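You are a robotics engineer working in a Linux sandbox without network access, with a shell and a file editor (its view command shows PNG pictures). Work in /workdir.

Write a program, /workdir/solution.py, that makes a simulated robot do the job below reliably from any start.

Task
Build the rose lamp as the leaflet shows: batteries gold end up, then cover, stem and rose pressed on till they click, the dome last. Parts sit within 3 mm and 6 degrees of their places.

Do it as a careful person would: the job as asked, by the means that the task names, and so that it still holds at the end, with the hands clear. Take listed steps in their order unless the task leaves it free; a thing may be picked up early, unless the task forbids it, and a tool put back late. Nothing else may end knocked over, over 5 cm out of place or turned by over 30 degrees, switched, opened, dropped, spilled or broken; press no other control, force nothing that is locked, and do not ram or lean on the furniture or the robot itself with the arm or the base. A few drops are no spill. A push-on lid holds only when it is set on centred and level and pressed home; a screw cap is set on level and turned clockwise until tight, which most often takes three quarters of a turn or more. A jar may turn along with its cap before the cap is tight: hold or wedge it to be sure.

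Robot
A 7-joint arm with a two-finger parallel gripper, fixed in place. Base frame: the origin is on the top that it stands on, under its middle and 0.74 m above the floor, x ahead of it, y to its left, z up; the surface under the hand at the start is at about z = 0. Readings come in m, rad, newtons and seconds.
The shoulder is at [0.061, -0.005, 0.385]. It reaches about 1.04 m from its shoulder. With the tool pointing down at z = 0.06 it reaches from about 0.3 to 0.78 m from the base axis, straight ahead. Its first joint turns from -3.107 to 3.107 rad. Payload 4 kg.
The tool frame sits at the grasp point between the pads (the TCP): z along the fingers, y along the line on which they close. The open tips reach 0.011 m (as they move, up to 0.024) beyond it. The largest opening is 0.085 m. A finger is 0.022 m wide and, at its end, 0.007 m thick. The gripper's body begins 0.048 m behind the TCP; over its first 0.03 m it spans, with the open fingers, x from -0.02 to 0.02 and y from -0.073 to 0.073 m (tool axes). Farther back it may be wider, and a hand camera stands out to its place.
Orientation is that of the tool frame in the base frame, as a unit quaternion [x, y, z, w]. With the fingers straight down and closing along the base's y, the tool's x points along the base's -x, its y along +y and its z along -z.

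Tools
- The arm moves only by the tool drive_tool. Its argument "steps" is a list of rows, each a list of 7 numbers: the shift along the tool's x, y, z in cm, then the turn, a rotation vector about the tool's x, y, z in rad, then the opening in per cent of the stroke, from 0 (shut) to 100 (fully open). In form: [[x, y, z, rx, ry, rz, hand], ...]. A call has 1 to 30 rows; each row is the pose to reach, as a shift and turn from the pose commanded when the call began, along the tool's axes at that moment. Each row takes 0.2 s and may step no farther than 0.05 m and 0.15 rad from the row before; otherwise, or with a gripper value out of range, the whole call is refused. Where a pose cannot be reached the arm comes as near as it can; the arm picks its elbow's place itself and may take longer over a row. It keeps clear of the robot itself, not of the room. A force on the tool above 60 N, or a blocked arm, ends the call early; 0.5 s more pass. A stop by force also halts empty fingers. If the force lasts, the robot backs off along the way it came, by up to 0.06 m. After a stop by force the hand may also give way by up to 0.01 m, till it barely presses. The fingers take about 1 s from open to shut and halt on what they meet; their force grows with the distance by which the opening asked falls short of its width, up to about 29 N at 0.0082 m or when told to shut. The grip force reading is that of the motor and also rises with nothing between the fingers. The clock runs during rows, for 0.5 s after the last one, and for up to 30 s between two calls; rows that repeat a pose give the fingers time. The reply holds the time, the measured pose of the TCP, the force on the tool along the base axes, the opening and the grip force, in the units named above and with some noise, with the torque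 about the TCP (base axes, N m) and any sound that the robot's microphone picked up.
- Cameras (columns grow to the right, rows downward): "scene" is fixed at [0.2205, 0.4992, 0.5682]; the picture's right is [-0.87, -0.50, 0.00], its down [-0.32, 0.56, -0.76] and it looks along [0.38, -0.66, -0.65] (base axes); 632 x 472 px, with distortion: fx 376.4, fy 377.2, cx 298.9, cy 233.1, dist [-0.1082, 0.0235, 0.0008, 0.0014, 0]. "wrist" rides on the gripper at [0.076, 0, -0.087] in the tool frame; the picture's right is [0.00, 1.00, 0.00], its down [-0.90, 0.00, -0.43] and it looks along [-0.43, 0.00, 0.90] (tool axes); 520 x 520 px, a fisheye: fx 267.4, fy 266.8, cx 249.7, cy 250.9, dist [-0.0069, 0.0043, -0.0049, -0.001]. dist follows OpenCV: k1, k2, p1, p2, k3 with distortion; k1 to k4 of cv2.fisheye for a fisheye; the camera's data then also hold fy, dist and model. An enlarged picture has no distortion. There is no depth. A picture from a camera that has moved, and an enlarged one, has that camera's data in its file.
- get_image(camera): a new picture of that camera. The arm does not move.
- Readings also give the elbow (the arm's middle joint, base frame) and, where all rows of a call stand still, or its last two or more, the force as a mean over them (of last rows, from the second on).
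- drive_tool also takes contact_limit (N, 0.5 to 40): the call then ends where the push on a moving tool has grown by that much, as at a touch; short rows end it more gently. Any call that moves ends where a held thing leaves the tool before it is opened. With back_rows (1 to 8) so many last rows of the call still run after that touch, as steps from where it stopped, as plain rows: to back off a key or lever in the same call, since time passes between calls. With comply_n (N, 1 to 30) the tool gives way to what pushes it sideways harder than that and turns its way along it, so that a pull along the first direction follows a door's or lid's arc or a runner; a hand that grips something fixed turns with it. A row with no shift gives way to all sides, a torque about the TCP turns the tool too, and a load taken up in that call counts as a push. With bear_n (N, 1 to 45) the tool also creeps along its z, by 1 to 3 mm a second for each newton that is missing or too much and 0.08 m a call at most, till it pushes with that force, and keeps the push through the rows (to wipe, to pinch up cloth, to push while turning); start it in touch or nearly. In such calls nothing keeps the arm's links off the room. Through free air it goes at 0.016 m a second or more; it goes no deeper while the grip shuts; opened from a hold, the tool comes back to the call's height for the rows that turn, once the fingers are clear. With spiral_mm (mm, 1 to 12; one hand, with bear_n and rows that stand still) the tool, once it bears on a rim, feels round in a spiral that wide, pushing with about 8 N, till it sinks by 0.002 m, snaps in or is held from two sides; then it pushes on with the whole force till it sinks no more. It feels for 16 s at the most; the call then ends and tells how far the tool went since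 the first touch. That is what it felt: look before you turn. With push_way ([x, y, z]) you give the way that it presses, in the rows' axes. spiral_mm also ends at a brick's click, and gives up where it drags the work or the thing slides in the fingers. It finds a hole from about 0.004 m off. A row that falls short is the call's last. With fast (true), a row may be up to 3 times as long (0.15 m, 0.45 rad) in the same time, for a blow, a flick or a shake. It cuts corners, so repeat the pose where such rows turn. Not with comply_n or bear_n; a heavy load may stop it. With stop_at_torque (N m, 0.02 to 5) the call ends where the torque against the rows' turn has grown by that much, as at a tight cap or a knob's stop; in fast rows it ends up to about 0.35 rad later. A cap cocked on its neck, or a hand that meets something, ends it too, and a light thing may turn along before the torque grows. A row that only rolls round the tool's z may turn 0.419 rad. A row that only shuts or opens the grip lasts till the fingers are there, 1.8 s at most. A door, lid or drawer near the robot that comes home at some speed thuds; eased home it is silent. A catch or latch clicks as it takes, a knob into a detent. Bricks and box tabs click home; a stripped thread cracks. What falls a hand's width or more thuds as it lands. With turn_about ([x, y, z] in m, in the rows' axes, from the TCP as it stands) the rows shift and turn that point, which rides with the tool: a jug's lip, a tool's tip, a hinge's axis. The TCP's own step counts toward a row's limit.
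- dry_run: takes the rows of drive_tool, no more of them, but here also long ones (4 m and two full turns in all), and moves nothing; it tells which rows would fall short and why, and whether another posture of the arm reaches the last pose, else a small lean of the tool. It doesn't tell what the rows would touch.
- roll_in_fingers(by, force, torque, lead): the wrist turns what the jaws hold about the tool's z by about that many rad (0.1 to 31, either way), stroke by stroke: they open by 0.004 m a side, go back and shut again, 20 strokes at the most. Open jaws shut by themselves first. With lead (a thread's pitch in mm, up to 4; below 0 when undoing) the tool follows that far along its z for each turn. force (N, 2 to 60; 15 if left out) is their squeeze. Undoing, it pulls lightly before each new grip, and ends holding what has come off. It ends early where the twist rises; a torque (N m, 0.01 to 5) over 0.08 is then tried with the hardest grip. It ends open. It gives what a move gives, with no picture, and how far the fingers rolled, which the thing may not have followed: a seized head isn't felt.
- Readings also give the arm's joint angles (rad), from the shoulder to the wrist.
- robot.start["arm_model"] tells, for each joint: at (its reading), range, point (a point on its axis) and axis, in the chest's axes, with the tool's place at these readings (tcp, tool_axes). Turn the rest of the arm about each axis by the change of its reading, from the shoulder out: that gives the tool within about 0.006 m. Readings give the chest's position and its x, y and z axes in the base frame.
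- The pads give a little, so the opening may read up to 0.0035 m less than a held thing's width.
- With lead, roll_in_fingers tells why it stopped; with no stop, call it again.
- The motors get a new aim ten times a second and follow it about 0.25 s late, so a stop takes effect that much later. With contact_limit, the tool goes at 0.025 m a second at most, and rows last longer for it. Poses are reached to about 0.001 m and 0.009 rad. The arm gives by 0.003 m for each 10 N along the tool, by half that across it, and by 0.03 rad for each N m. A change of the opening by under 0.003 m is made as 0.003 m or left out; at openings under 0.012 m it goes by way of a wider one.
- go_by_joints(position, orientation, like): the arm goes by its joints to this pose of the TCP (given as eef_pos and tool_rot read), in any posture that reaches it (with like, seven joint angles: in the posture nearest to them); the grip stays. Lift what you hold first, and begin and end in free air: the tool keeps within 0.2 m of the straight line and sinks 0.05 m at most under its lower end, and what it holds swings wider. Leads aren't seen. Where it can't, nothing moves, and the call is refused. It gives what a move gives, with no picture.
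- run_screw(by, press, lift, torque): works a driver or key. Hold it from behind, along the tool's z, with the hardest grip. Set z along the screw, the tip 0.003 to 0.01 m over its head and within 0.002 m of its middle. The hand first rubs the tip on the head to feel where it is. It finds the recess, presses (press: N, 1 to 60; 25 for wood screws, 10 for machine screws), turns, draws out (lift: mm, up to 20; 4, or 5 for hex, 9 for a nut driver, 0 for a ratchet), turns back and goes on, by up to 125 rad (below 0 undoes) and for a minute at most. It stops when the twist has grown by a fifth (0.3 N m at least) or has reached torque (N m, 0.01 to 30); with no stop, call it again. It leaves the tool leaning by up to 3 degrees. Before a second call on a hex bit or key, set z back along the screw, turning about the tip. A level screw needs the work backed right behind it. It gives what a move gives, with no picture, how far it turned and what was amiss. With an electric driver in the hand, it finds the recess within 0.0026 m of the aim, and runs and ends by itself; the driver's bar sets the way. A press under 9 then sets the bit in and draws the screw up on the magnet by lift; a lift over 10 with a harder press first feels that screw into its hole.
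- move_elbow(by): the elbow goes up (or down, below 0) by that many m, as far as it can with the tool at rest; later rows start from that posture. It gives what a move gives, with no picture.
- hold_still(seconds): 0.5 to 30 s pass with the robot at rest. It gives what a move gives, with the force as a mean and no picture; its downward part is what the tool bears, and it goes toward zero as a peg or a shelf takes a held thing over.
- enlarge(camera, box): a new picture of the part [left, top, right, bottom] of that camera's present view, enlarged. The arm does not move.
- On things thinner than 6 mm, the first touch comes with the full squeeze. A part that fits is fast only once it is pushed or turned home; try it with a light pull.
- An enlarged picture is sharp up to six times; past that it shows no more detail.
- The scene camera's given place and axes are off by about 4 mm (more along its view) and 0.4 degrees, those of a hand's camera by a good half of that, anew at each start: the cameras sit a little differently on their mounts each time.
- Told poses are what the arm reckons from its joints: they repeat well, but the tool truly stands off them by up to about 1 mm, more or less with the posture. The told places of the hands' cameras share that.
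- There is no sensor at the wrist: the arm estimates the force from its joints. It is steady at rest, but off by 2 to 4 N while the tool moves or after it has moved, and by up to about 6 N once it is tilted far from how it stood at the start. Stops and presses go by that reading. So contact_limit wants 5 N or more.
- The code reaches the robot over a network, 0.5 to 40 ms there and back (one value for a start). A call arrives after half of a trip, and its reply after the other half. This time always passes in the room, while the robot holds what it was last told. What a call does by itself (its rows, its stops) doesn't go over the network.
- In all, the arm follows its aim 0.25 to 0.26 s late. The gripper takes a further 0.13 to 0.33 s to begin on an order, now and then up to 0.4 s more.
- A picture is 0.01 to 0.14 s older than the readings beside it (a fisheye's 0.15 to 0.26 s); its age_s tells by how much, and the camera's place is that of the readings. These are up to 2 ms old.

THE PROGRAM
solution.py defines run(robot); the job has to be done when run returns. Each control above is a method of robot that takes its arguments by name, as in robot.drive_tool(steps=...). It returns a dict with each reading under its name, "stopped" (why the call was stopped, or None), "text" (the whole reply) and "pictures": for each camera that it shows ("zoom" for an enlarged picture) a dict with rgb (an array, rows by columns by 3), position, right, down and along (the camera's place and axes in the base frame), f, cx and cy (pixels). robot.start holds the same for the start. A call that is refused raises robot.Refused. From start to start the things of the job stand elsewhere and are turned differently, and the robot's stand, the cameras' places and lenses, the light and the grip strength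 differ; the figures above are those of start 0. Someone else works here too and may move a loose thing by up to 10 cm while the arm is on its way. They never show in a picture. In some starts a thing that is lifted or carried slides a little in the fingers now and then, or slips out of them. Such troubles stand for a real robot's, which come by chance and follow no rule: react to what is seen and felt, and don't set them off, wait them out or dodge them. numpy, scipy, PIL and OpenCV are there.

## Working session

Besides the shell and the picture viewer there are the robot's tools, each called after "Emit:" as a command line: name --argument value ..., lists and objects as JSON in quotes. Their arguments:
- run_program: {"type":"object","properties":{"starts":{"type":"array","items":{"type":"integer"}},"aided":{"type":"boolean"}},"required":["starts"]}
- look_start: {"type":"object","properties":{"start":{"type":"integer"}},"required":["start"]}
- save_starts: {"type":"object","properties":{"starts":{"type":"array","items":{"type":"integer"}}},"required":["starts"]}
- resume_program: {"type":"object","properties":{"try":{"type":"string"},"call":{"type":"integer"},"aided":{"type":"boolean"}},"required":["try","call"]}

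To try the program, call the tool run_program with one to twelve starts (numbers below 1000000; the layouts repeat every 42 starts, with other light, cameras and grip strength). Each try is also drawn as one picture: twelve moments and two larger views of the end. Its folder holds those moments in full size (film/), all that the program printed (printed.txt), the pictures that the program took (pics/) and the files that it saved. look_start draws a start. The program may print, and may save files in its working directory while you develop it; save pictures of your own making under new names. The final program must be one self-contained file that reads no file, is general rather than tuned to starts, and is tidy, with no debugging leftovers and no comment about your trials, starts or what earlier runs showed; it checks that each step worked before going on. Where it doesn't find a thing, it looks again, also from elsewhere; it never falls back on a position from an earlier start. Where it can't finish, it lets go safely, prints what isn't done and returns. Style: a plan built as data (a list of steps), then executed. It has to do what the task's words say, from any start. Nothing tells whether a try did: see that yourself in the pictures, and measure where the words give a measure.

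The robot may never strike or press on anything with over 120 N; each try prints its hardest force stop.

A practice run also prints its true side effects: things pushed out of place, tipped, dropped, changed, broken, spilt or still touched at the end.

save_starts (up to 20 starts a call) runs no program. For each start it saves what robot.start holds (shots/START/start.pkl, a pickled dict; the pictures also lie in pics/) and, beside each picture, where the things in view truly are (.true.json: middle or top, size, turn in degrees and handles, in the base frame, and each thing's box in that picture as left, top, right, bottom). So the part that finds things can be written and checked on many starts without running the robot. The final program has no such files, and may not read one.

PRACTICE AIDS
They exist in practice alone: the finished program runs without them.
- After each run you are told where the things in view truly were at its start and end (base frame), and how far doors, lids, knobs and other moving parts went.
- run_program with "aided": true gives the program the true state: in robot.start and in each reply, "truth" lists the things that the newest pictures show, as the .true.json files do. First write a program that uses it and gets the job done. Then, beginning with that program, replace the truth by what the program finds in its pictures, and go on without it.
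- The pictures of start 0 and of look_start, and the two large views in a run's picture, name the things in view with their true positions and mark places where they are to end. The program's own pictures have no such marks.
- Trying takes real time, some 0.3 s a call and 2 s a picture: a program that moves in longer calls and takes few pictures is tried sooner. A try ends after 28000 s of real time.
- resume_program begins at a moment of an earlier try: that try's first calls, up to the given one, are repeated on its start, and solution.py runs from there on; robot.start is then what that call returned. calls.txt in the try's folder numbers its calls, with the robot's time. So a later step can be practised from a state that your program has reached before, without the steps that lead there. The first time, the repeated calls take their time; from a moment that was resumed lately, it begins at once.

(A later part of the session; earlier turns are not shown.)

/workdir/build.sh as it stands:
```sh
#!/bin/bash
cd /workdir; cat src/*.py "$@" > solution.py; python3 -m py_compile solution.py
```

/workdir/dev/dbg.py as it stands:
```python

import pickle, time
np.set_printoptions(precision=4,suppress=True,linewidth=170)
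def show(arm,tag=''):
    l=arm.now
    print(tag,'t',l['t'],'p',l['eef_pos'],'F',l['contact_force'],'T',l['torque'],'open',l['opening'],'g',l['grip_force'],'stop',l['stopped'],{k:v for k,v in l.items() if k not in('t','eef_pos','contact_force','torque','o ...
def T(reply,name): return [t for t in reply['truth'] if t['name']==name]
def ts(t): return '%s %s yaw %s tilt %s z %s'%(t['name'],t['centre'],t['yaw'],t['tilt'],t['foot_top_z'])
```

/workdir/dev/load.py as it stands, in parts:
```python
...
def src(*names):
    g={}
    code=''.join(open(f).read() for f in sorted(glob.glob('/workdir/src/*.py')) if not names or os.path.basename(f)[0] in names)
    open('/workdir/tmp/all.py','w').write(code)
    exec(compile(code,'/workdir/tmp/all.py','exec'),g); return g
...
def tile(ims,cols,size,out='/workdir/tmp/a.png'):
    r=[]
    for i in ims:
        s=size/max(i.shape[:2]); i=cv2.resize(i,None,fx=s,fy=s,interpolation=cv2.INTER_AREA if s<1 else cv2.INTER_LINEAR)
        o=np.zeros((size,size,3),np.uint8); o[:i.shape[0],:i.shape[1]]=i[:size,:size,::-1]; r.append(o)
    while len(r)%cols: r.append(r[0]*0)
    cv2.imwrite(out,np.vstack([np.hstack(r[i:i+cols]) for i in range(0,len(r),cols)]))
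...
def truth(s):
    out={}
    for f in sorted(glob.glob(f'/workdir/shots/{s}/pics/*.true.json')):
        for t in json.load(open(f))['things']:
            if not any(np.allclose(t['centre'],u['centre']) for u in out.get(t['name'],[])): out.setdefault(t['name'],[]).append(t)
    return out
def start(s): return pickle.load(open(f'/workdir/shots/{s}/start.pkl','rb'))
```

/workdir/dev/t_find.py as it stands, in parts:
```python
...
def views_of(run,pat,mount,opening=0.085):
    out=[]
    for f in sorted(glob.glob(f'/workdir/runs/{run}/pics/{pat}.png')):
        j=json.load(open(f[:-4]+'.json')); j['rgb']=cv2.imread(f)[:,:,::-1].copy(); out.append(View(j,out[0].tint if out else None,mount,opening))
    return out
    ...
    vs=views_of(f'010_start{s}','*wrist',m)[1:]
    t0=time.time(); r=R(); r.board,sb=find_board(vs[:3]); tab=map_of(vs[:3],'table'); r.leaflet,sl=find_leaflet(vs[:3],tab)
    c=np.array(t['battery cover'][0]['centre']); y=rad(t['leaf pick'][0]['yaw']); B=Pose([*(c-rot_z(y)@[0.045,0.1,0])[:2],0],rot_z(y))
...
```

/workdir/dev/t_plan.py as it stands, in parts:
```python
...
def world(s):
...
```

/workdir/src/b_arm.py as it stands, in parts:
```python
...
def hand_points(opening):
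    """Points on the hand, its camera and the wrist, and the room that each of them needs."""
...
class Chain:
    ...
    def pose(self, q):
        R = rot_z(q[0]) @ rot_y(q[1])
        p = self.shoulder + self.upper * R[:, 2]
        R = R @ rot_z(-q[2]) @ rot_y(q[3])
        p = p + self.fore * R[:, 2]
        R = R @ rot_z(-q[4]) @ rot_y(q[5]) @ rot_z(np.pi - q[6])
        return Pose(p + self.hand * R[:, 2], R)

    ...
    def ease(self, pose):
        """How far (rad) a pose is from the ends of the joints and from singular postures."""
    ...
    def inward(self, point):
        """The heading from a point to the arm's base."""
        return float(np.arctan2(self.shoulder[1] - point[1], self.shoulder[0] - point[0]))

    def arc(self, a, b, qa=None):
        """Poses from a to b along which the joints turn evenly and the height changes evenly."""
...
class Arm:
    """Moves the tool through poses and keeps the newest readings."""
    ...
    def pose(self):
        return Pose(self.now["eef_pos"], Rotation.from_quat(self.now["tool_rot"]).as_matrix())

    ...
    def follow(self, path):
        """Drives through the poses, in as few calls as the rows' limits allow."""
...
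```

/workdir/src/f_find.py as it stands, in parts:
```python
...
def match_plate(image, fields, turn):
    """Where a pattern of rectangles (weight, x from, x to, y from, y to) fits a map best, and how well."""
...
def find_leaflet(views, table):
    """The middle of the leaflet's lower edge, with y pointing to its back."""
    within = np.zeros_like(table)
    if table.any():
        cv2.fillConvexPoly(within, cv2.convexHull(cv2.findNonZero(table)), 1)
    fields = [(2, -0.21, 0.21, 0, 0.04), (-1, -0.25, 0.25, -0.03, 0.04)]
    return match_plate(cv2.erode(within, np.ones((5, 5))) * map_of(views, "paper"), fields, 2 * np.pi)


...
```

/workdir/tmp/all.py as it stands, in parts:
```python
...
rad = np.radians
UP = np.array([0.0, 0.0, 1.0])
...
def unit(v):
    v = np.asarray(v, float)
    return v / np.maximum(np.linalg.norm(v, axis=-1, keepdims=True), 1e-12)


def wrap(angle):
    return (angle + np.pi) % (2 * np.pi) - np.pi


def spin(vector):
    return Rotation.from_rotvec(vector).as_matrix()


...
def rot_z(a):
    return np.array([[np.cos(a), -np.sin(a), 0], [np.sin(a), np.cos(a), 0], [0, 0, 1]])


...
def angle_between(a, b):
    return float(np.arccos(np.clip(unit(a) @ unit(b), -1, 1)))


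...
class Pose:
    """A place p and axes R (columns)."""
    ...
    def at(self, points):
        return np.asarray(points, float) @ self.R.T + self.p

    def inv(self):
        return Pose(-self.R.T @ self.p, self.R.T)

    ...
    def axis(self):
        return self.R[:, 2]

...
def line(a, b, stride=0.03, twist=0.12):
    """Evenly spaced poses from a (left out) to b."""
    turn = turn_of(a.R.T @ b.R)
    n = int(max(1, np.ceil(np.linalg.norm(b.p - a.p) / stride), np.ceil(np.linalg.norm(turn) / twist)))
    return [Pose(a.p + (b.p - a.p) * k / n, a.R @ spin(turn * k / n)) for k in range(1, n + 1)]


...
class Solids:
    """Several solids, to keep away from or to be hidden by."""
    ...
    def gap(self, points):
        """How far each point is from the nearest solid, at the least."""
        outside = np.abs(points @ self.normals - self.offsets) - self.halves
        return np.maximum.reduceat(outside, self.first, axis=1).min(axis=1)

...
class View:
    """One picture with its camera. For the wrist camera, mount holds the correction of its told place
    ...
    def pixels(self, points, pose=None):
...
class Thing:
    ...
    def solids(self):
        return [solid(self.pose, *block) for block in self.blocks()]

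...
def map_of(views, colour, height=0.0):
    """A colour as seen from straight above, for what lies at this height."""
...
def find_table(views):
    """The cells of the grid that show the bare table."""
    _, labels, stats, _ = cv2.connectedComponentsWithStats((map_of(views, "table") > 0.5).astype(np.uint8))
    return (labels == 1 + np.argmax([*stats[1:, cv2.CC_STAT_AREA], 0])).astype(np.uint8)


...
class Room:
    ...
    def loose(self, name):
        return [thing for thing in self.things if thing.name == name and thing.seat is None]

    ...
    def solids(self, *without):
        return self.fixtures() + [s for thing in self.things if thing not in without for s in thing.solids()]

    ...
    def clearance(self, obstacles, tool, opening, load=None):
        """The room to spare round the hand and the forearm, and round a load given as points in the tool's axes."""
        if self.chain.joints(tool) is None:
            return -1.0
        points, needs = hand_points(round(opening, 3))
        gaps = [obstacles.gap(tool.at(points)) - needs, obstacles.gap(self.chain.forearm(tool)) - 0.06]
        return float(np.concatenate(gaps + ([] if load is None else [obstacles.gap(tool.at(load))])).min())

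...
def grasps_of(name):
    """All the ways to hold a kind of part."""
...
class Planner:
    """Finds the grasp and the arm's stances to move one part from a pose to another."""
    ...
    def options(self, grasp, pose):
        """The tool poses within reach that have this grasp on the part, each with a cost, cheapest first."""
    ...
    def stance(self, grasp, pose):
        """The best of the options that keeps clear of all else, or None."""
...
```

```bash
cd /workdir && cat dev/e4.py; ls runs; ls runs/009_start0 2>/dev/null | head -20
```

```text
def run(robot):
    a=Arm(robot); e=Eye(a); ch=a.chain
    tr={}
    for t in robot.start['truth']: tr.setdefault(t['name'],[]).append(t)
    def tp(t): return Pose([*t['centre'][:2],t['foot_top_z'][0]],rot_z(rad(t['yaw'])))
    B=tp(tr['lamp base'][0]); h=ch.inward(B.p)
    def still(): a.follow([a.pose])
    views=[]
    for dh,z in ((-2.1,0.12),(-1,0.22),(0,0.12),(2.1,0.12)):
        a.travel(Pose(B.p+z*UP,aim(h+dh)),0.2 if not views else 0); still(); views.append(e.zoom(B.p+0.03*UP,0.06))
    B,q=fit_outline(SHAPES['base'],B,views,[.005,.005,5e-4,1e-5,1e-5,.05],mount=e.mount); print('base',B.p,np.degrees(B.yaw),q,e.mount)
    def look(kind,P,mid,r,R,hgt=0.1):
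        vs=[]
        for dh in (1.2,0):
            a.travel(Pose(P.p+UP*(mid+hgt),rot_z(dh)@R),0.2 if dh else 0); still(); vs.append(e.zoom(P.p+mid*UP,r))
        P2,q=fit_outline(SHAPES[kind],P,vs,[.004,.004,.001,1e-4,1e-4,.05 if kind=='leaf' else 1e-4]); print(kind,P.p,P2.p,q); return P2
    def job(kind,name,P,mid,r,width,tipz,goal,entry,force,R=None,Rg=None):
        R=aim(ch.inward(P.p)) if R is None else R
        P=look(kind,P,mid,r,R,0.08)
        G=Pose(P.p+UP*(tipz+tip_reach(width)),R)
        a.asked=min(STROKE,width+0.02)
        a.go(G.raised(0.02)); a.go(G,0.01); a.settle(G); show(a,'at'); a.grip(0); show(a,'grip')
        hold=a.pose.inv()@P
        a.go(G.raised(0.03),0.01); show(a,'lift')
        Rg=aim(h) if Rg is None else Rg
        W=Pose(goal-Rg@hold.p,Rg)
        a.travel(W.raised(entry+0.02),0.2 if kind!='dome' else 0.3); a.go(W.raised(entry+0.003),0.01); a.settle(W.raised(entry+0.003)); show(a,'over'); print('  err',a.pose.p-W.p)
        e.zoom(a.pose.at(hold.p)+UP*mid*0.5,r+0.01)
        for f in force:
            a.drive([a.pose]*10,bear_n=f); show(a,'bear %s'%f); print('  rel',a.pose.p-W.p)
        v=e.zoom(a.pose.at(hold.p)+UP*mid*0.5,r+0.01)
        a.grip(min(STROKE,width+0.008)); show(a,'open')
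        a.go(a.pose.raised(0.08))
        r=robot.enlarge(camera='wrist',box=[130,130,390,390]); print([ts(t) for t in T(r,name)])
        a.asked=STROKE
    for t,w in zip(tr['battery'],WELLS):
        w=B.at(w); d=np.arctan2(*(w-B.p)[1::-1]); d=d if abs(wrap(d-h))<np.pi/2 else d+np.pi
        job('battery','battery',tp(t),0.03,0.03,0.014,0.037,w+UP*0.006,0.034,(6,6,10),Rg=aim(d))
    job('cover','battery cover',tp(tr['battery cover'][0]),0.02,0.04,0.06,0.01,B.p+UP*FELT,0.026,(5,10,15,20,30))
    job('stem','light stem',tp(tr['light stem'][0]),0.025,0.025,0.012,0.018,B.p+UP*0.060,0.011,(5,10,15,20,30))
    for t,s in zip(tr['leaf pick'],SLOTS):
        P=tp(t); d=P.yaw+np.pi/2; d=d if abs(wrap(d-ch.inward(P.p)))<np.pi/2 else d+np.pi
        g=B.yaw+np.pi/2; g=g if abs(wrap(g-h))<np.pi/2 else g+np.pi
        job('leaf','leaf pick',P,0.04,0.04,0.002,0.052,B.at(s)+UP*0.022,0.012,(5,10),aim(d),aim(g))
    job('rose','lamp rose',tp(tr['lamp rose'][0]),0.025,0.03,0.04,0.018,B.p+UP*0.093,0.011,(5,10,15,20,30),Rg=aim(g+np.pi/2 if abs(wrap(g+np.pi/2-h))<np.pi/2 else g-np.pi/2)@spin([0,0,np.pi/2]))
    job('dome','lamp dome',tp(tr['lamp dome'][0]),0.135,0.03,0.02,0.125,B.p+UP*LEDGE,0.11,(5,5,5,5,10))
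    robot.enlarge(camera='scene',box=[330,230,500,380])
002_start1
004_start8
005_start0
006_start27
007_start27
008_start23
009_start8
010_start0
010_start10
010_start13
010_start16
010_start20
010_start21
010_start23
010_start27
010_start29
010_start3
010_start5
010_start6
```

View /workdir/start0/pics/000_scene.png

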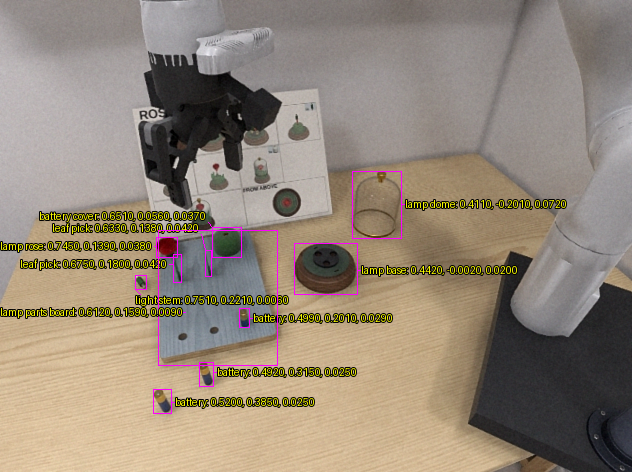

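```bash
cd /workdir && cut -c1-230 runs/009_start8/printed.txt | grep -v "^at\|^grip\|^lift" | sed -n 1,140p | cut -c1-200 | awk 'NR<14 || NR>36' | head -110
```

```text
base [0.3343 0.1722 0.0005] 3.7351457142489557 0.8430613460393092 [ 0.0006 -0.0005  0.0004  0.0049 -0.0029  0.0022]
battery [0.599 0.414 0.   ] [ 0.5988  0.4123 -0.0002] 0.467005076142132
over t 43.0 p [0.333, 0.1893, 0.104] F [0.1, -0.6, 0.3] T [-0.14, -0.13, 0.11] open 0.0141 g 30.6 stop None {}
  err [ 0.0003 -0.0006  0.0368]
bear 6 t 45.6 p [0.3329, 0.1894, 0.0885] F [1.0, 0.6, 0.9] T [-0.37, 0.01, 0.09] open 0.0141 g 30.7 stop None {'mean force': [1.31, 0.59, 0.62]}
  rel [ 0.0002 -0.0005  0.0213]
bear 6 t 48.1 p [0.3334, 0.1897, 0.0736] F [0.0, 0.3, 1.0] T [-0.2, -0.15, 0.31] open 0.0141 g 30.5 stop None {'mean force': [0.45, 1.06, 0.32]}
  rel [ 0.0007 -0.0002  0.0064]
bear 10 t 50.6 p [0.3339, 0.19, 0.0669] F [-1.6, -0.3, 9.8] T [-0.13, -0.35, 0.22] open 0.0141 g 31.2 stop None {'mean force': [-1.38, -0.32, 6.9]}
  rel [ 0.0012  0.0001 -0.0003]
open t 52.7 p [0.3338, 0.19, 0.0669] F [-0.7, 0.5, 0.4] T [-0.28, -0.28, 0.29] open 0.0216 g 0.0 stop None {'mean force': [-0.68, 0.65, 0.46]}
['battery [0.334, 0.191, 0.031] yaw -153.0 tilt 0 z [0.006, 0.057]', 'battery [0.412, 0.43, 0.025] yaw -96.0 tilt 0 z [0.0, 0.051]', 'battery [0.447, 0.352, 0.025] yaw 88.0 tilt 0 z [0.0, 0.051]']
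battery [0.412 0.43  0.   ] [ 0.4116  0.4289 -0.0001] 0.5384615384615384
  err [0.0008 0.0003 0.0297]
bear 5 t 153.0 p [0.3355, 0.1726, 0.0854] F [1.1, 0.4, 1.7] T [-0.24, -0.08, 0.2] open 0.0603 g 30.5 stop None {'mean force': [1.12, 0.46, 1.46]}
  rel [0.0007 0.0002 0.0215]
bear 10 t 155.6 p [0.3355, 0.173, 0.0676] F [-0.2, -0.4, 3.7] T [-0.11, -0.05, 0.21] open 0.0603 g 30.5 stop None {'mean force': [-0.28, -0.21, 1.45]}
  rel [0.0007 0.0006 0.0037]
bear 15 t 158.1 p [0.3343, 0.1722, 0.0625] F [-2.1, -2.3, 15.7] T [-0.17, -0.15, 0.16] open 0.0603 g 30.3 stop None {'mean force': [-1.91, -2.35, 12.3]}
  rel [-0.0005 -0.0002 -0.0014]
bear 20 t 160.6 p [0.3343, 0.1721, 0.0602] F [-2.4, -3.3, 17.9] T [0.01, -0.29, 0.17] open 0.0603 g 31.4 stop None {'mean force': [-2.65, -2.83, 18.0], 'heard': 'snap'}
  rel [-0.0005 -0.0003 -0.0037]
bear 30 t 163.1 p [0.3356, 0.1727, 0.0526] F [-2.5, -3.4, 30.7] T [-0.12, 0.05, 0.25] open 0.0603 g 30.7 stop None {'mean force': [-2.33, -3.38, 25.65]}
  rel [ 0.0008  0.0003 -0.0113]
open t 165.3 p [0.3355, 0.1727, 0.0526] F [0.4, -1.0, 1.5] T [-0.16, -0.18, 0.26] open 0.0681 g 0.1 stop None {'mean force': [0.29, -1.04, 1.61]}
['battery cover [0.335, 0.173, 0.053] yaw -119.0 tilt 0 z [0.034, 0.071]']
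stem [0.516 0.262 0.007] [0.5159 0.2606 0.0079] 0.8626760563380281
over t 190.6 p [0.3341, 0.1725, 0.1167] F [0.3, 2.6, -0.3] T [-0.36, -0.12, 0.1] open 0.012 g 30.6 stop None {}
  err [-0.0002  0.0001  0.0135]
bear 5 t 193.2 p [0.3346, 0.1725, 0.112] F [-0.9, 0.7, 4.4] T [-0.25, -0.08, 0.2] open 0.012 g 30.8 stop None {'mean force': [-0.76, 1.22, 3.41]}
  rel [0.0003 0.0001 0.0088]
bear 10 t 195.7 p [0.3345, 0.1725, 0.1086] F [-0.9, 0.0, 9.5] T [-0.29, 0.0, 0.25] open 0.012 g 30.2 stop None {'mean force': [-0.75, 0.1, 7.94]}
  rel [0.0002 0.0001 0.0054]
bear 15 t 198.2 p [0.3349, 0.1725, 0.1039] F [0.8, -2.3, 13.6] T [-0.47, 0.16, 0.21] open 0.012 g 31.1 stop None {'mean force': [-0.13, -1.15, 12.21], 'heard': 'snap'}
  rel [0.0006 0.0001 0.0007]
bear 20 t 200.7 p [0.3351, 0.1731, 0.1018] F [-0.2, -1.1, 18.7] T [-0.21, -0.04, 0.06] open 0.012 g 30.8 stop None {'mean force': [0.2, -1.44, 18.71]}
  rel [ 0.0008  0.0007 -0.0014]
bear 30 t 203.2 p [0.3357, 0.1733, 0.0951] F [0.0, -2.7, 28.8] T [-0.26, -0.16, 0.15] open 0.0123 g 30.8 stop None {'mean force': [0.08, -2.5, 25.69]}
  rel [ 0.0014  0.0009 -0.0081]
open t 205.4 p [0.3357, 0.1732, 0.0955] F [0.7, -0.4, -0.3] T [-0.17, -0.12, 0.15] open 0.0201 g 0.2 stop None {'mean force': [0.74, -0.59, -0.45]}
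['light stem [0.335, 0.174, 0.082] yaw -134.0 tilt 1 z [0.06, 0.105]']
leaf [0.64  0.286 0.006] [0.6395 0.2849 0.0066] 0.5607476635514018
over t 233.2 p [0.296, 0.1691, 0.1136] F [0.3, 0.7, 0.9] T [-0.32, -0.11, -0.06] open 0.0021 g 24.4 stop None {}
  err [-0.0002 -0.      0.0151]
bear 5 t 235.8 p [0.2962, 0.1687, 0.1081] F [-0.1, -0.7, 1.3] T [-0.14, -0.13, 0.16] open 0.0021 g 24.5 stop None {'mean force': [-0.01, -0.69, 2.52]}
  rel [-0.     -0.0004  0.0096]
bear 10 t 238.3 p [0.2959, 0.1689, 0.0987] F [0.6, -0.4, 7.5] T [-0.24, -0.16, -0.04] open 0.0021 g 24.7 stop None {'mean force': [0.43, -0.47, 5.95]}
  rel [-0.0003 -0.0002  0.0002]
open t 240.4 p [0.2959, 0.1688, 0.0987] F [0.6, 0.0, 0.7] T [-0.13, -0.1, -0.04] open 0.0099 g 0.1 stop None {'mean force': [0.51, -0.08, 0.97]}
['leaf pick [0.296, 0.171, 0.058] yaw 4.0 tilt 0 z [0.022, 0.094]', 'leaf pick [0.597, 0.244, 0.042] yaw -135.0 tilt 0 z [0.006, 0.078]']
leaf [0.598 0.244 0.006] [0.597  0.2425 0.0062] 0.5734597156398105
over t 267.3 p [0.3728, 0.1738, 0.1135] F [0.6, 0.7, 1.2] T [-0.18, -0.03, 0.29] open 0.0021 g 24.1 stop None {}
  err [ 0.0002 -0.      0.0148]
bear 5 t 269.9 p [0.3728, 0.1738, 0.109] F [-0.1, 0.3, 4.4] T [0.0, -0.15, 0.14] open 0.0021 g 24.5 stop None {'mean force': [0.57, 0.0, 2.76]}
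  rel [ 0.0002 -0.      0.0103]
bear 10 t 272.4 p [0.3728, 0.1741, 0.0987] F [-0.1, 0.4, 9.7] T [-0.39, 0.05, 0.14] open 0.0021 g 24.9 stop None {'mean force': [0.26, 0.11, 5.03]}
  rel [ 0.0002  0.0003 -0.    ]
open t 274.1 p [0.3727, 0.1741, 0.0987] F [0.7, 0.8, 1.4] T [-0.32, -0.02, 0.18] open 0.0099 g 0.1 stop None {'mean force': [0.59, 0.67, 1.67]}
['leaf pick [0.296, 0.171, 0.058] yaw 4.0 tilt 0 z [0.022, 0.094]', 'leaf pick [0.373, 0.176, 0.058] yaw 3.0 tilt 0 z [0.022, 0.094]']
rose [0.574 0.467 0.   ] [0.574  0.4667 0.0027] 0.25109170305676853
over t 302.3 p [0.3342, 0.1718, 0.1478] F [-1.5, -2.3, 0.9] T [0.06, -0.32, 0.11] open 0.0429 g 30.9 stop None {}
  err [-0.0002 -0.0002  0.014 ]
bear 5 t 304.8 p [0.3343, 0.1721, 0.145] F [-1.8, -1.5, 4.7] T [0.06, -0.35, 0.3] open 0.0429 g 30.5 stop None {'mean force': [-1.94, -1.61, 3.88]}
  rel [-0.0001  0.0001  0.0112]
bear 10 t 307.4 p [0.3347, 0.1721, 0.142] F [-1.1, -1.4, 9.8] T [0.05, -0.1, 0.09] open 0.0429 g 30.5 stop None {'mean force': [-1.31, -1.37, 8.47]}
  rel [0.0003 0.0001 0.0082]
bear 15 t 309.9 p [0.3347, 0.1716, 0.1365] F [-0.8, -1.5, 12.8] T [-0.12, 0.05, 0.22] open 0.0429 g 30.5 stop None {'mean force': [-1.04, -1.12, 11.95], 'heard': 'snap'}
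  rel [ 0.0003 -0.0004  0.0027]
bear 20 t 312.4 p [0.3349, 0.1719, 0.1362] F [-1.2, -2.1, 20.4] T [-0.02, -0.12, 0.16] open 0.0429 g 30.4 stop None {'mean force': [-1.44, -1.93, 19.43]}
  rel [ 0.0005 -0.0001  0.0024]
bear 30 t 314.9 p [0.3351, 0.1727, 0.136] F [-2.8, -2.1, 30.4] T [-0.13, -0.13, 0.2] open 0.0429 g 30.8 stop None {'mean force': [-2.54, -2.26, 29.32]}
  rel [0.0007 0.0007 0.0022]
open t 317.1 p [0.3344, 0.1724, 0.1365] F [0.2, -1.2, 1.9] T [-0.01, -0.16, 0.2] open 0.048 g 0.0 stop None {'mean force': [0.11, -1.02, 2.0]}
['lamp rose [0.335, 0.174, 0.113] yaw 63.0 tilt 1 z [0.093, 0.134]']
dome [ 0.401 -0.036  0.   ] [ 0.4003 -0.0366 -0.0006] 0.45454545454545453
over t 343.4 p [0.3349, 0.1725, 0.2874] F [0.5, -1.2, 0.5] T [0.12, 0.0, -0.19] open 0.0195 g 31.1 stop None {}
  err [0.0001 0.0006 0.1127]
bear 5 t 346.0 p [0.3347, 0.172, 0.2802] F [0.3, -0.1, 0.1] T [-0.25, 0.06, 0.25] open 0.0195 g 30.7 stop None {'mean force': [0.35, 0.24, 0.46]}
  rel [-0.0001  0.0001  0.1055]
bear 5 t 348.5 p [0.3347, 0.1722, 0.2728] F [1.3, 0.3, 0.5] T [-0.14, -0.07, 0.19] open 0.0195 g 30.7 stop None {'mean force': [1.11, 0.44, 0.37]}
  rel [-0.0001  0.0003  0.0981]
bear 5 t 351.0 p [0.3343, 0.1719, 0.2616] F [0.4, 1.9, -2.4] T [-0.42, -0.07, 0.33] open 0.0195 g 30.6 stop None {'mean force': [0.64, 0.0, -0.75]}
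  rel [-0.0005  0.      0.0869]
bear 5 t 353.6 p [0.3344, 0.1717, 0.2463] F [0.0, 1.1, 0.9] T [-0.52, -0.11, 0.11] open 0.0195 g 30.8 stop None {'mean force': [0.85, 0.81, -0.51]}
  rel [-0.0004 -0.0002  0.0716]
bear 10 t 356.1 p [0.3345, 0.1713, 0.2214] F [0.4, -0.9, -1.2] T [-0.18, 0.01, 0.3] open 0.0195 g 30.7 stop None {'mean force': [0.66, 0.19, -0.54]}
  rel [-0.0003 -0.0006  0.0467]
open t 357.4 p [0.3353, 0.1719, 0.2215] F [0.7, -1.0, -0.4] T [-0.14, -0.07, 0.13] open 0.0285 g 0.1 stop None {'mean force': [0.69, -0.94, -0.64]}
['lamp dome [0.335, 0.174, 0.099] yaw -85.0 tilt 0 z [0.027, 0.17]']
```

```bash
cd /workdir/dev && sed -i "s/tab=map_of(vs\[:3\],'table')/tab=find_table(vs[:3])/" t_find.py && (timeout 500 python3 t_plan.py 'range(10,31)' 2.0 > ../tmp/plan.txt 2>&1 &) ; timeout 400 python3 t_find.py '[0,3,23]'; cat ../tmp/plan.txt
```

```text
start 0 board [ 0.0005 -0.0025] 180 0.84 leaflet [0.2161 0.3475] 180 0.83 2.8s
  tint [-0.0114  0.0277]
    base 0.9s  *0.34(608)
    dome 0.6s 
    cover 1.9s  *0.42(236) 0.39(233) 0.36(239) 0.36(239) 0.35(449) 0.34(438)
    rose 2.0s  *0.88(3) 0.76(4) 0.49(4) 0.49(3) 0.15(342)
    leaf 2.4s  *0.87(3) *0.36(555) 0.32(657) 0.29(24) 0.29(25) 0.27(25) 0.26(29) 0.15(96)
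    battery 3.6s  *0.55(5) *0.54(4) *0.24(26) 0.23(28) 0.23(19) 0.22(24) 0.21(18) 0.21(18) 0.15(513)
    stem 2.0s  *0.79(5) 0.37(282) 0.30(449) 0.25(247) 0.23(335) 0.20(526)
start 3 board [-0.0024  0.0017] 180 0.82 leaflet [0.2062 0.3447] 180 0.75 2.3s
  tint [0.0195 0.0014]
    base 0.8s 
    dome 0.4s 
    cover 2.0s  *0.28(138) 0.24(150) 0.24(142) 0.23(544) 0.21(556) 0.19(114)
    rose 0.6s 
    leaf 1.4s  *0.31(673) *0.27(298) 0.24(80) 0.19(530) 0.17(465)
    battery 3.7s  *0.57(4) *0.57(4) *0.24(20) 0.24(18) 0.24(19) 0.21(18) 0.21(18) 0.21(19) 0.17(660) 0.17(19)
    stem 1.6s  *0.80(4) 0.39(335) 0.35(443) 0.30(281) 0.26(335) 0.23(473)
start 23 board [ 0.0005 -0.0025] 180 0.89 leaflet [0.2232 0.3546] 180 0.82 2.4s
  tint [0.0172 0.003 ]
    base 0.7s 
    dome 0.4s 
    cover 2.1s  *0.34(451) 0.31(458) 0.28(124) 0.27(125) 0.25(131) 0.23(427)
    rose 1.9s  *0.79(1) 0.67(2) 0.62(8) 0.61(7) 0.55(2)
    leaf 2.3s  *0.85(1) 0.83(0) *0.46(291) 0.39(186) 0.31(666) 0.29(27) 0.28(26) 0.24(293)
    battery 3.6s  *0.54(3) *0.48(1) *0.43(2) 0.26(18) 0.24(18) 0.23(20) 0.23(25) 0.21(19) 0.20(22) 0.17(18)
    stem 1.5s  *0.29(433) 0.29(658) 0.27(584) 0.21(708) 0.21(618) 0.21(720)
```

```bash
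cd /workdir/dev && cat > t_leaf.py <<'EOF'
from t_find import *
ims=[]
for s in [0,3,5,6,13,20,23,27]:
    m=np.zeros(6); vs=views_of(f'010_start{s}','*wrist',m)[1:4]
    tab=find_table(vs); p=map_of(vs,'paper'); b=map_of(vs,'board')
    im=np.dstack([tab*160+map_of(vs,'table')*90,p*255,b*255]).astype(np.uint8)
    ims.append(im)
tile(ims,4,400)
EOF
python3 t_leaf.py; cat ../tmp/plan.txt
```

```text
(no output)
```

View /workdir/tmp/a.png

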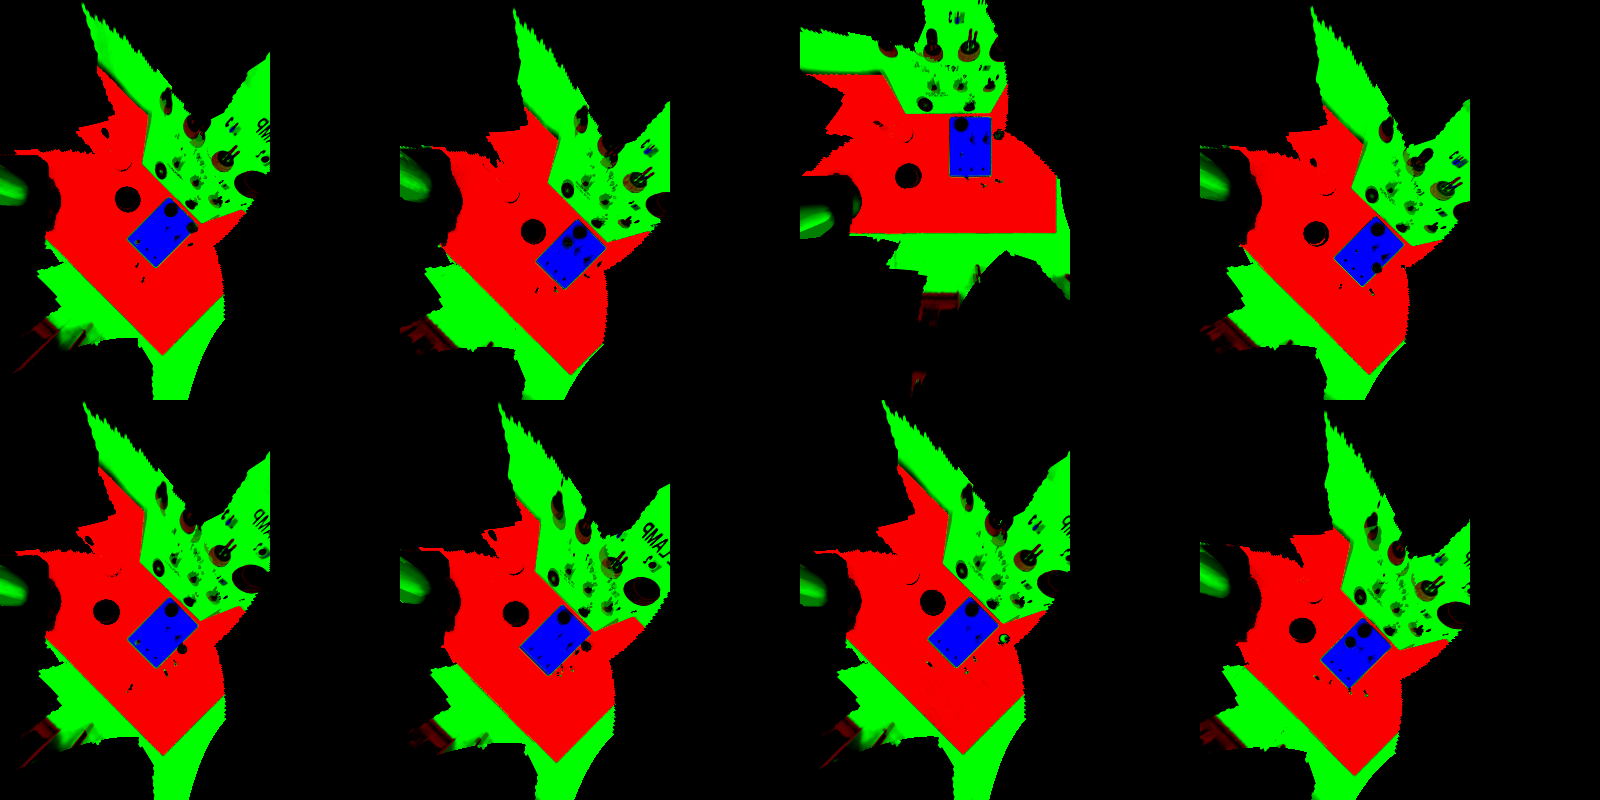

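```bash
cd /workdir && python3 - <<'EOF'
p='src/f_find.py'; s=open(p).read()
s=s.replace('''    return match_plate(cv2.erode(within, np.ones((5, 5))) * map_of(views, "paper"), fields, 2 * np.pi)''','''    image = cv2.erode(within, np.ones((5, 5))) * map_of(views, "paper") - table
    return match_plate(image / 2, fields, 2 * np.pi)''')
open(p,'w').write(s)
EOF
cd dev; cat > t_leaf.py <<'EOF'
from t_find import *
for s in [0,3,5,6,13,20,23,27]:
    t=truth(s)
    m=np.zeros(6); vs=views_of(f'010_start{s}','*wrist',m)[1:4]
    tab=find_table(vs); L,sl=find_leaflet(vs,tab)
    c=np.array(t['battery cover'][0]['centre']); y=rad(t['leaf pick'][0]['yaw']); B=Pose([*(c-rot_z(y)@[0.045,0.1,0])[:2],0],rot_z(y))
    print(s,(B.inv()@L).p[:2],round(np.degrees((B.inv()@L).yaw)),'%.2f'%sl)
EOF
python3 t_leaf.py; sleep 200; cat ../tmp/plan.txt
```

```text
0 [0.1065 0.1672] 0 0.79
3 [0.1178 0.1714] 0 0.80
5 [0.105 0.165] -1 0.78
6 [0.0747 0.1651] -2 0.78
13 [0.1207 0.1672] -1 0.79
20 [0.103  0.1651] 0 0.77
23 [0.103  0.1707] 0 0.78
27 [0.0648 0.1693] 0 0.75
10 stem r 0.83 4.43 seat w12 [c1.7 pitch 10 ease 0.12 op 16] [c2.5 pitch -80 ease 0.25 op 16]
10 time 16
12 stem NO MOVE
13 stem r 0.70 0.25 rest tilt 90 w12 [c0.0 pitch -0 ease 0.58 op 16] [c0.0 pitch -0 ease 0.67 op 16]
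13 stem r 0.67 1.54 seat w12 [c0.8 pitch -50 ease 0.62 op 16] [c0.5 pitch 40 ease 0.85 op 16]
13 time 15
15 stem NO MOVE
17 stem r 0.72 1.64 rest tilt 90 w12 [c0.7 pitch 10 ease 0.19 op 16] [c0.8 pitch 10 ease 0.14 op 16]
17 stem r 0.51 3.48 seat w12 [c0.7 pitch 10 ease 0.14 op 16] [c2.6 pitch -80 ease 0.21 op 16]
17 time 18
19 stem NO MOVE
20 stem NO MOVE
21 stem r 0.74 2.01 rest tilt 90 w44 [c0.3 pitch 0 ease 0.40 op 16] [c0.0 pitch 0 ease 0.63 op 16]
21 stem r 0.64 1.58 seat w12 [c0.5 pitch -40 ease 0.67 op 16] [c0.8 pitch 50 ease 0.67 op 16]
21 rose r 0.82 1.80 rest tilt 90 w43 [c0.4 pitch 30 ease 0.53 op 16] [c1.2 pitch -60 ease 0.54 op 16]
21 rose r 0.63 1.51 seat w43 [c0.6 pitch -40 ease 0.57 op 16] [c0.8 pitch 50 ease 0.61 op 16]
21 time 21
22 stem r 0.81 0.79 rest tilt 90 w12 [c0.5 pitch 20 ease 0.39 op 16] [c0.1 pitch 20 ease 0.66 op 16]
22 stem r 0.58 1.69 seat w12 [c0.6 pitch -40 ease 0.53 op 16] [c0.8 pitch 50 ease 0.72 op 16]
22 time 16
23 stem r 0.53 2.24 seat w12 [c0.3 pitch 30 ease 0.56 op 16] [c1.6 pitch -60 ease 0.29 op 16]
23 rose r 0.83 1.82 rest tilt 90 w43 [c1.2 pitch -50 ease 0.37 op 16] [c0.5 pitch 40 ease 0.64 op 16]
23 rose r 0.57 1.53 seat w43 [c0.6 pitch -40 ease 0.56 op 16] [c0.8 pitch 50 ease 0.66 op 16]
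24 stem NO MOVE
25 stem NO MOVE
27 stem r 0.53 2.43 seat w12 [c0.4 pitch 30 ease 0.54 op 16] [c1.8 pitch -60 ease 0.17 op 16]
28 stem NO MOVE
30 stem r 0.79 1.88 rest tilt 90 w44 [c0.2 pitch -15 ease 0.53 op 16] [c0.0 pitch -0 ease 0.65 op 16]
30 stem r 0.64 1.61 seat w12 [c0.6 pitch -40 ease 0.58 op 16] [c0.8 pitch 50 ease 0.63 op 16]
```

```bash
cd /workdir/dev && cat > t_why.py <<'EOF'
from t_plan import *
for s in [3,10,12,15,17,19,20,24,25,28]:
    r=world(s); th=r.loose('stem')[0]
    for n in ('battery','cover'):
        for t in r.loose(n): r.things.remove(t)
    pl=Planner(r,th); loc=r.board.inv()@th.pose
    c=th.centre; bear=r.chain.inward(c)+np.pi
    print(s,'r1 %.3f'%np.hypot(*(c-r.chain.shoulder)[:2]),'local',r.board.inv().at(c)[:2],'axis local %.0f'%np.degrees(np.arctan2(loc.axis[1],loc.axis[0])),'axis vs radial %.0f'%np.degrees(wrap(np.arctan2(th.pose.axis[1],th.pose.axis[0])-bear)),'radial local %.0f'%np.degrees(wrap(bear-r.board.yaw)), 'rose',r.board.inv().at(r.loose('rose')[0].centre)[:2])
    out=[]
    for gr in grasps_of('stem'):
        op=pl.options(gr,th.pose)
        if op:
            cl=max(r.clearance(pl.obstacles,t,gr.width) for _,t in op); st=pl.stance(gr,th.pose)
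            out.append('w%.0f n%d cl%.1f %s'%(gr.width*1000,len(op),cl*1000,'%.1f'%st.cost if st else '-'))
    print('   ',len(out),'; '.join(out[:14]))
EOF
python3 t_why.py
```

```text
3 r1 0.795 local [-0.1367  0.0639] axis local -98 axis vs radial 104 radial local 158 rose [0.0535 0.0236]
    12 w44 n2 cl-6.4 -; w44 n2 cl-10.8 -; w44 n2 cl-7.7 -; w44 n2 cl-8.5 -; w44 n2 cl-5.1 -; w44 n2 cl-6.7 -; w44 n2 cl-4.2 -; w44 n2 cl-9.9 -; w44 n2 cl-5.5 -; w44 n2 cl-8.2 -; w44 n2 cl-2.9 -; w44 n2 cl-7.8 -
10 r1 0.761 local [-0.132  0.085] axis local 27 axis vs radial -133 radial local 160 rose [-0.156 -0.059]
    40 w12 n1 cl-0.5 -; w12 n1 cl-5.4 -; w12 n1 cl-47.4 -; w12 n1 cl-70.8 -; w12 n1 cl-108.1 -; w12 n2 cl-113.5 -; w12 n1 cl-108.1 -; w12 n1 cl-67.8 -; w12 n1 cl-19.2 -; w12 n1 cl-5.4 -; w12 n1 cl-0.5 -; w12 n1 cl0.5 1.7; w12 n1 cl-6.7 -; w12 n1 cl-3.9 -
12 r1 0.794 local [-0.1339  0.0696] axis local 89 axis vs radial -69 radial local 158 rose [-0.0802 -0.0379]
    12 w44 n3 cl-4.7 -; w44 n3 cl-6.4 -; w44 n3 cl-9.4 -; w44 n3 cl-5.1 -; w44 n3 cl-3.1 -; w44 n3 cl-7.1 -; w44 n3 cl-4.2 -; w44 n3 cl-4.2 -; w44 n3 cl-8.7 -; w44 n3 cl-2.9 -; w44 n3 cl-3.7 -; w44 n3 cl-7.7 -
15 r1 0.764 local [-0.1289  0.0406] axis local 60 axis vs radial -103 radial local 163 rose [ 0.0019 -0.1312]
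    12 w44 n1 cl-7.0 -; w44 n1 cl-7.0 -; w44 n2 cl-9.9 -; w44 n2 cl-5.7 -; w44 n1 cl-8.3 -; w44 n1 cl-8.3 -; w44 n1 cl-5.7 -; w44 n1 cl-4.8 -; w44 n2 cl-8.7 -; w44 n2 cl-3.5 -; w44 n1 cl-6.3 -; w44 n1 cl-6.3 -
17 r1 0.722 local [-0.138  0.073] axis local 174 axis vs radial 13 radial local 161 rose [-0.118 -0.019]
    20 w12 n1 cl-10.7 -; w12 n1 cl-1.2 -; w12 n1 cl1.5 0.7; w12 n1 cl-7.8 -; w12 n1 cl-9.4 -; w12 n1 cl-1.2 -; w12 n1 cl1.5 0.7; w12 n1 cl-7.8 -; w44 n3 cl-1.2 -; w44 n3 cl-1.2 -; w44 n3 cl-0.7 -; w44 n3 cl-0.7 -; w44 n3 cl-0.9 -; w44 n3 cl-0.9 -
19 r1 0.755 local [-0.1282  0.0498] axis local 60 axis vs radial -94 radial local 154 rose [-0.0349  0.0936]
    6 w44 n1 cl-7.0 -; w44 n1 cl-9.0 -; w44 n1 cl-8.3 -; w44 n1 cl-4.8 -; w44 n1 cl-8.5 -; w44 n1 cl-6.3 -
20 r1 0.674 local [-0.119   0.0335] axis local 87 axis vs radial -70 radial local 157 rose [-0.1233  0.0816]
    52 w12 n1 cl-47.3 -; w12 n1 cl-30.2 -; w12 n1 cl-15.2 -; w12 n1 cl-2.8 -; w12 n1 cl-6.1 -; w12 n1 cl-7.5 -; w12 n1 cl-10.1 -; w12 n1 cl-10.0 -; w12 n1 cl-10.4 -; w12 n1 cl-9.0 -; w12 n1 cl-9.0 -; w12 n1 cl-10.4 -; w12 n1 cl-10.0 -; w12 n1 cl-10.1 -
24 r1 0.750 local [-0.134  0.044] axis local -131 axis vs radial 66 radial local 163 rose [ 0.019 -0.047]
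    32 w12 n1 cl-58.2 -; w12 n1 cl-9.2 -; w12 n1 cl-7.7 -; w12 n1 cl-8.9 -; w12 n1 cl-7.4 -; w12 n1 cl-7.4 -; w12 n1 cl-8.9 -; w12 n1 cl-9.9 -; w12 n1 cl-27.6 -; w12 n1 cl-58.2 -; w12 n1 cl-58.8 -; w12 n1 cl-8.5 -; w12 n1 cl-8.4 -; w12 n1 cl-8.2 -
25 r1 0.776 local [-0.1374  0.0774] axis local -106 axis vs radial 101 radial local 153 rose [ 0.0393 -0.0513]
    12 w44 n2 cl-6.4 -; w44 n2 cl-8.0 -; w44 n1 cl-7.7 -; w44 n1 cl-8.9 -; w44 n2 cl-8.5 -; w44 n2 cl-4.4 -; w44 n2 cl-4.2 -; w44 n2 cl-7.9 -; w44 n1 cl-5.5 -; w44 n1 cl-9.5 -; w44 n2 cl-7.1 -; w44 n2 cl-4.9 -
28 r1 0.828 local [-0.1388  0.1396] axis local 12 axis vs radial -142 radial local 154 rose [-0.1473 -0.0556]
    32 w12 n1 cl-56.3 -; w12 n1 cl-70.8 -; w12 n1 cl-90.7 -; w12 n2 cl-94.1 -; w12 n1 cl-78.9 -; w12 n1 cl-52.7 -; w12 n1 cl-40.6 -; w12 n1 cl-13.8 -; w12 n1 cl-22.9 -; w12 n1 cl-37.4 -; w12 n1 cl-55.7 -; w12 n1 cl-70.8 -; w12 n1 cl-90.7 -; w12 n2 cl-93.6 -
```

```bash
cd /workdir/dev && cat > t_why.py <<'EOF'
from t_plan import *
for s in [3,15,20,28]:
    r=world(s); th=r.loose('stem')[0]
    for n in ('battery','cover'):
        for t in r.loose(n): r.things.remove(t)
    pl=Planner(r,th); print(s,r.chain.upper,r.chain.fore,r.chain.hand)
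    names=['table','stand','post','board','slope','wall','shelf']+[t.name for t in r.things if t is not th for _ in t.solids()]
    rows=[]
    for gr in grasps_of('stem'):
        for c,t in pl.options(gr,th.pose):
            pts,needs=hand_points(round(gr.width,3)); g_=[(Solids([so]).gap(t.at(pts))-needs) for so in r.solids(th)]
            o=np.argsort([x.min() for x in g_])[:2]
            rows.append((g_[o[0]].min(),'w%.0f lean %.0f ease %.2f '%(gr.width*1000,np.degrees(angle_between(t.axis,-UP)),r.chain.ease(t))+' '.join('%s %.1f at %s'%(names[k],1000*g_[k].min(),np.round(1000*pts[g_[k].argmin()])) for k in o)))
    for _,x in sorted(rows)[::-1][:6]: print('   ',x)
EOF
python3 t_why.py
```

```text
3 0.4208552007519926 0.31441960816717524 0.3095003231016084
    w44 lean 15 ease 0.17 leaf -2.9 at [ 56.   7. -75.] leaf 0.6 at [105.  -7. -92.]
    w44 lean 15 ease 0.22 leaf -4.2 at [ 56.   7. -75.] leaf -0.7 at [105.  -7. -92.]
    w44 lean 15 ease 0.16 leaf -5.1 at [ 56.   7. -75.] table 0.1 at [ 11. -22.  22.]
    w44 lean 15 ease 0.22 leaf -5.5 at [ 56.   7. -75.] leaf -5.0 at [105.  -7. -75.]
    w44 lean 15 ease 0.22 leaf -6.4 at [ 56.   7. -75.] leaf -2.9 at [105.  -7. -92.]
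    w44 lean 30 ease 0.22 leaf -6.7 at [-40.  -9. -70.] table -0.9 at [-11. -22.  22.]
15 0.4207810594596672 0.31436903473465705 0.3095002584813137
    w44 lean 15 ease 0.23 leaf -3.5 at [ 40. -43. -70.] board 0.8 at [ 12. -37.   8.]
    w44 lean 15 ease 0.23 leaf -4.8 at [ 40. -43. -70.] board -3.4 at [ 12. -37.   8.]
    w44 lean 15 ease 0.23 leaf -5.7 at [ 40. -43. -70.] table 0.1 at [ 11. -22.  22.]
    w44 lean 15 ease 0.51 leaf -5.7 at [-60.   9. -70.] board -3.4 at [-12.  37.   8.]
    w44 lean 15 ease 0.54 board -6.3 at [-12.  37.   8.] leaf -6.1 at [-40.  26. -70.]
    w44 lean 15 ease 0.24 board -6.3 at [ 12. -37.   8.] leaf -6.1 at [ 40. -26. -70.]
20 0.4208291814976713 0.3144376885807425 0.30950016155084636
    w12 lean 50 ease 0.71 board -2.8 at [-6. 21. 10.] table 1.5 at [-11.  -6.  24.]
    w12 lean 50 ease 0.71 board -2.8 at [-6. 21. 10.] table 1.5 at [-11.  -6.  24.]
    w12 lean 40 ease 0.76 leaf -5.1 at [-20. -60. -48.] board -4.7 at [105. -22. -75.]
    w12 lean 40 ease 0.76 leaf -5.1 at [ 20.  60. -48.] board -2.8 at [-6. 21. 10.]
    w12 lean 40 ease 0.76 leaf -6.1 at [-20. -60. -48.] board -4.8 at [105. -22. -75.]
    w12 lean 40 ease 0.76 leaf -6.1 at [ 20.  60. -48.] board -2.8 at [-6. 21. 10.]
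28 0.420757626193513 0.31442439472789 0.30950003231017603
    w44 lean 45 ease 0.12 leaf -3.9 at [ -60.   43. -130.] board -2.3 at [-12.  37.   1.]
    w44 lean 45 ease 0.13 board -3.9 at [-12.  37.  -5.] table -3.4 at [-11. -22.  22.]
    w44 lean 45 ease 0.14 table -6.9 at [-11. -22.  22.] board -6.7 at [-15.  38. -12.]
    w44 lean 45 ease 0.13 table -8.5 at [-11. -22.  22.] board -8.3 at [-15.  45. -12.]
    w44 lean 45 ease 0.12 board -13.3 at [ 89. -22. -75.] table -6.8 at [105. -22. -75.]
    w44 lean 60 ease 0.16 board -13.8 at [-60.  26. -90.] table -5.8 at [-60. -43. -70.]
```

```bash
cd /workdir && cat > dev/e6.py <<'EOF'
def run(robot):
    a=Arm(robot); ch=a.chain
    sc=View(robot.start['pictures']['scene']); eye=sc.pose.p
    mid=eye+0.42*unit(sc.pose.axis+0.1*UP)
    s=unit(mid-eye); z=unit(-UP-(-UP@s)*s); print(mid,z,s)
    first=True
    for op in (0.02,0.055):
      a.asked=op
      for k in range(4):
        x=spin(z*k*np.pi/2)@s; R=np.column_stack([x,np.cross(z,x),z]); P=Pose(mid+0.06*z,R)
        print(k,ch.ease(P))
        if ch.ease(P)<0.02: continue
        a.follow(ch.arc(a.pose,P,a.q)+[P]); a.follow([P]*3)
        c=sc.pixels(mid); h=125
        r=robot.enlarge(camera='scene',box=[int(c[0]-h),int(c[1]-h),int(c[0]+h),int(c[1]+h)])
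        pickle.dump((r['pictures']['zoom'],a.pose.p,a.pose.R,a.opening),open('hand_%d_%d.pkl'%(op*1000,k),'wb'))
EOF
./build.sh dev/dbg.py dev/e6.py
```

```text
(no output)
```

Emit:
run_program --starts '[0]' --aided true

```text
start 0: the program ran to its end; ended at 52 s after 27 calls; force stops 0; side effects: none; picture: runs/011_start0/film.png
truly, at the start (base frame, m): lamp base middle [0.442, -0.002, 0.02], turned 150.0 degrees; battery middle [0.492, 0.315, 0.025], turned -40.0 degrees; battery middle [0.52, 0.385, 0.025], turned 146.0 degrees; battery middle [0.499, 0.201, 0.029], turned -135.0 degrees; leaf pick middle [0.675, 0.18, 0.042], turned -135.0 degrees; leaf pick middle [0.633, 0.138, 0.042], turned -135.0 degrees; lamp dome middle [0.411, -0.201, 0.072], turned 63.0 degrees; battery cover middle [0.651, 0.056, 0.037], turned -135.0 degrees; light stem middle [0.751, 0.221, 0.006], turned -19.0 degrees; lamp rose middle [0.745, 0.139, 0.038], turned 5.0 degrees; lamp parts board middle [0.612, 0.159, 0.009], turned -135.0 degrees
truly, at the end (base frame, m): lamp base middle [0.442, -0.002, 0.02], turned 150.0 degrees; battery middle [0.492, 0.315, 0.025], turned -40.0 degrees; battery middle [0.52, 0.385, 0.025], turned 146.0 degrees; battery middle [0.499, 0.201, 0.029], turned -135.0 degrees; leaf pick middle [0.675, 0.18, 0.042], turned -135.0 degrees; leaf pick middle [0.633, 0.138, 0.042], turned -135.0 degrees; lamp dome middle [0.411, -0.201, 0.072], turned 63.0 degrees; battery cover middle [0.651, 0.056, 0.037], turned -135.0 degrees; light stem middle [0.751, 0.221, 0.006], turned -19.0 degrees; lamp rose middle [0.745, 0.139, 0.038], turned 5.0 degrees; lamp parts board middle [0.612, 0.159, 0.009], turned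 -135.0 degrees
[0.3912 0.2039 0.3231] [-0.292   0.5052 -0.8121] [ 0.4064 -0.7031 -0.5835]
0 0.6261497502411082
1 0.6261497502411082
2 0.6261497502411082
3 0.6261497502411082
0 0.6261497502411082
1 0.6261497502411082
2 0.6261497502411082
3 0.6261497502411082
```

```bash
cd /workdir/dev && cat > t_hand.py <<'EOF'
from load import *
g=src(); globals().update(g)
ims=[]
for name in sys.argv[1:]:
    d,p,R,op=pickle.load(open(f'/workdir/runs/011_start0/hand_{name}.pkl','rb')); v=View(d); T=Pose(p,R)
    k=int(name[-1]); u=np.array([0,1,0]) if k%2==0 else np.array([1,0,0])
    S=1000/v.size[0]
    im=cv2.resize((255*(v.rgb/255.)**0.6).astype(np.uint8),None,fx=S,fy=S,interpolation=cv2.INTER_CUBIC)
    px=lambda q:tuple(np.round((v.pixels(T.at(np.array(q)/1000))+.5)*S-.5).astype(int))
    for a in range(-120,121,20):
        cv2.line(im,px(a*u+[0,0,40]),px(a*u+[0,0,-200]),(0,255,255) if a else (255,0,0),1); cv2.putText(im,str(a),px(a*u+[0,0,40]),0,0.45,(255,0,0),1)
    for z in range(-200,41,20):
        cv2.line(im,px(-120*u+[0,0,z]),px(120*u+[0,0,z]),(0,255,255) if z else (255,0,0),1); cv2.putText(im,str(z),px(100*u+[0,0,z]),0,0.45,(255,0,0),1)
    ims.append(im); print(op,v.size)
tile(ims,2,1000)
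EOF
python3 t_hand.py 20_0 20_1
```

```text
0.0201 [632 472]
0.0201 [632 472]
```

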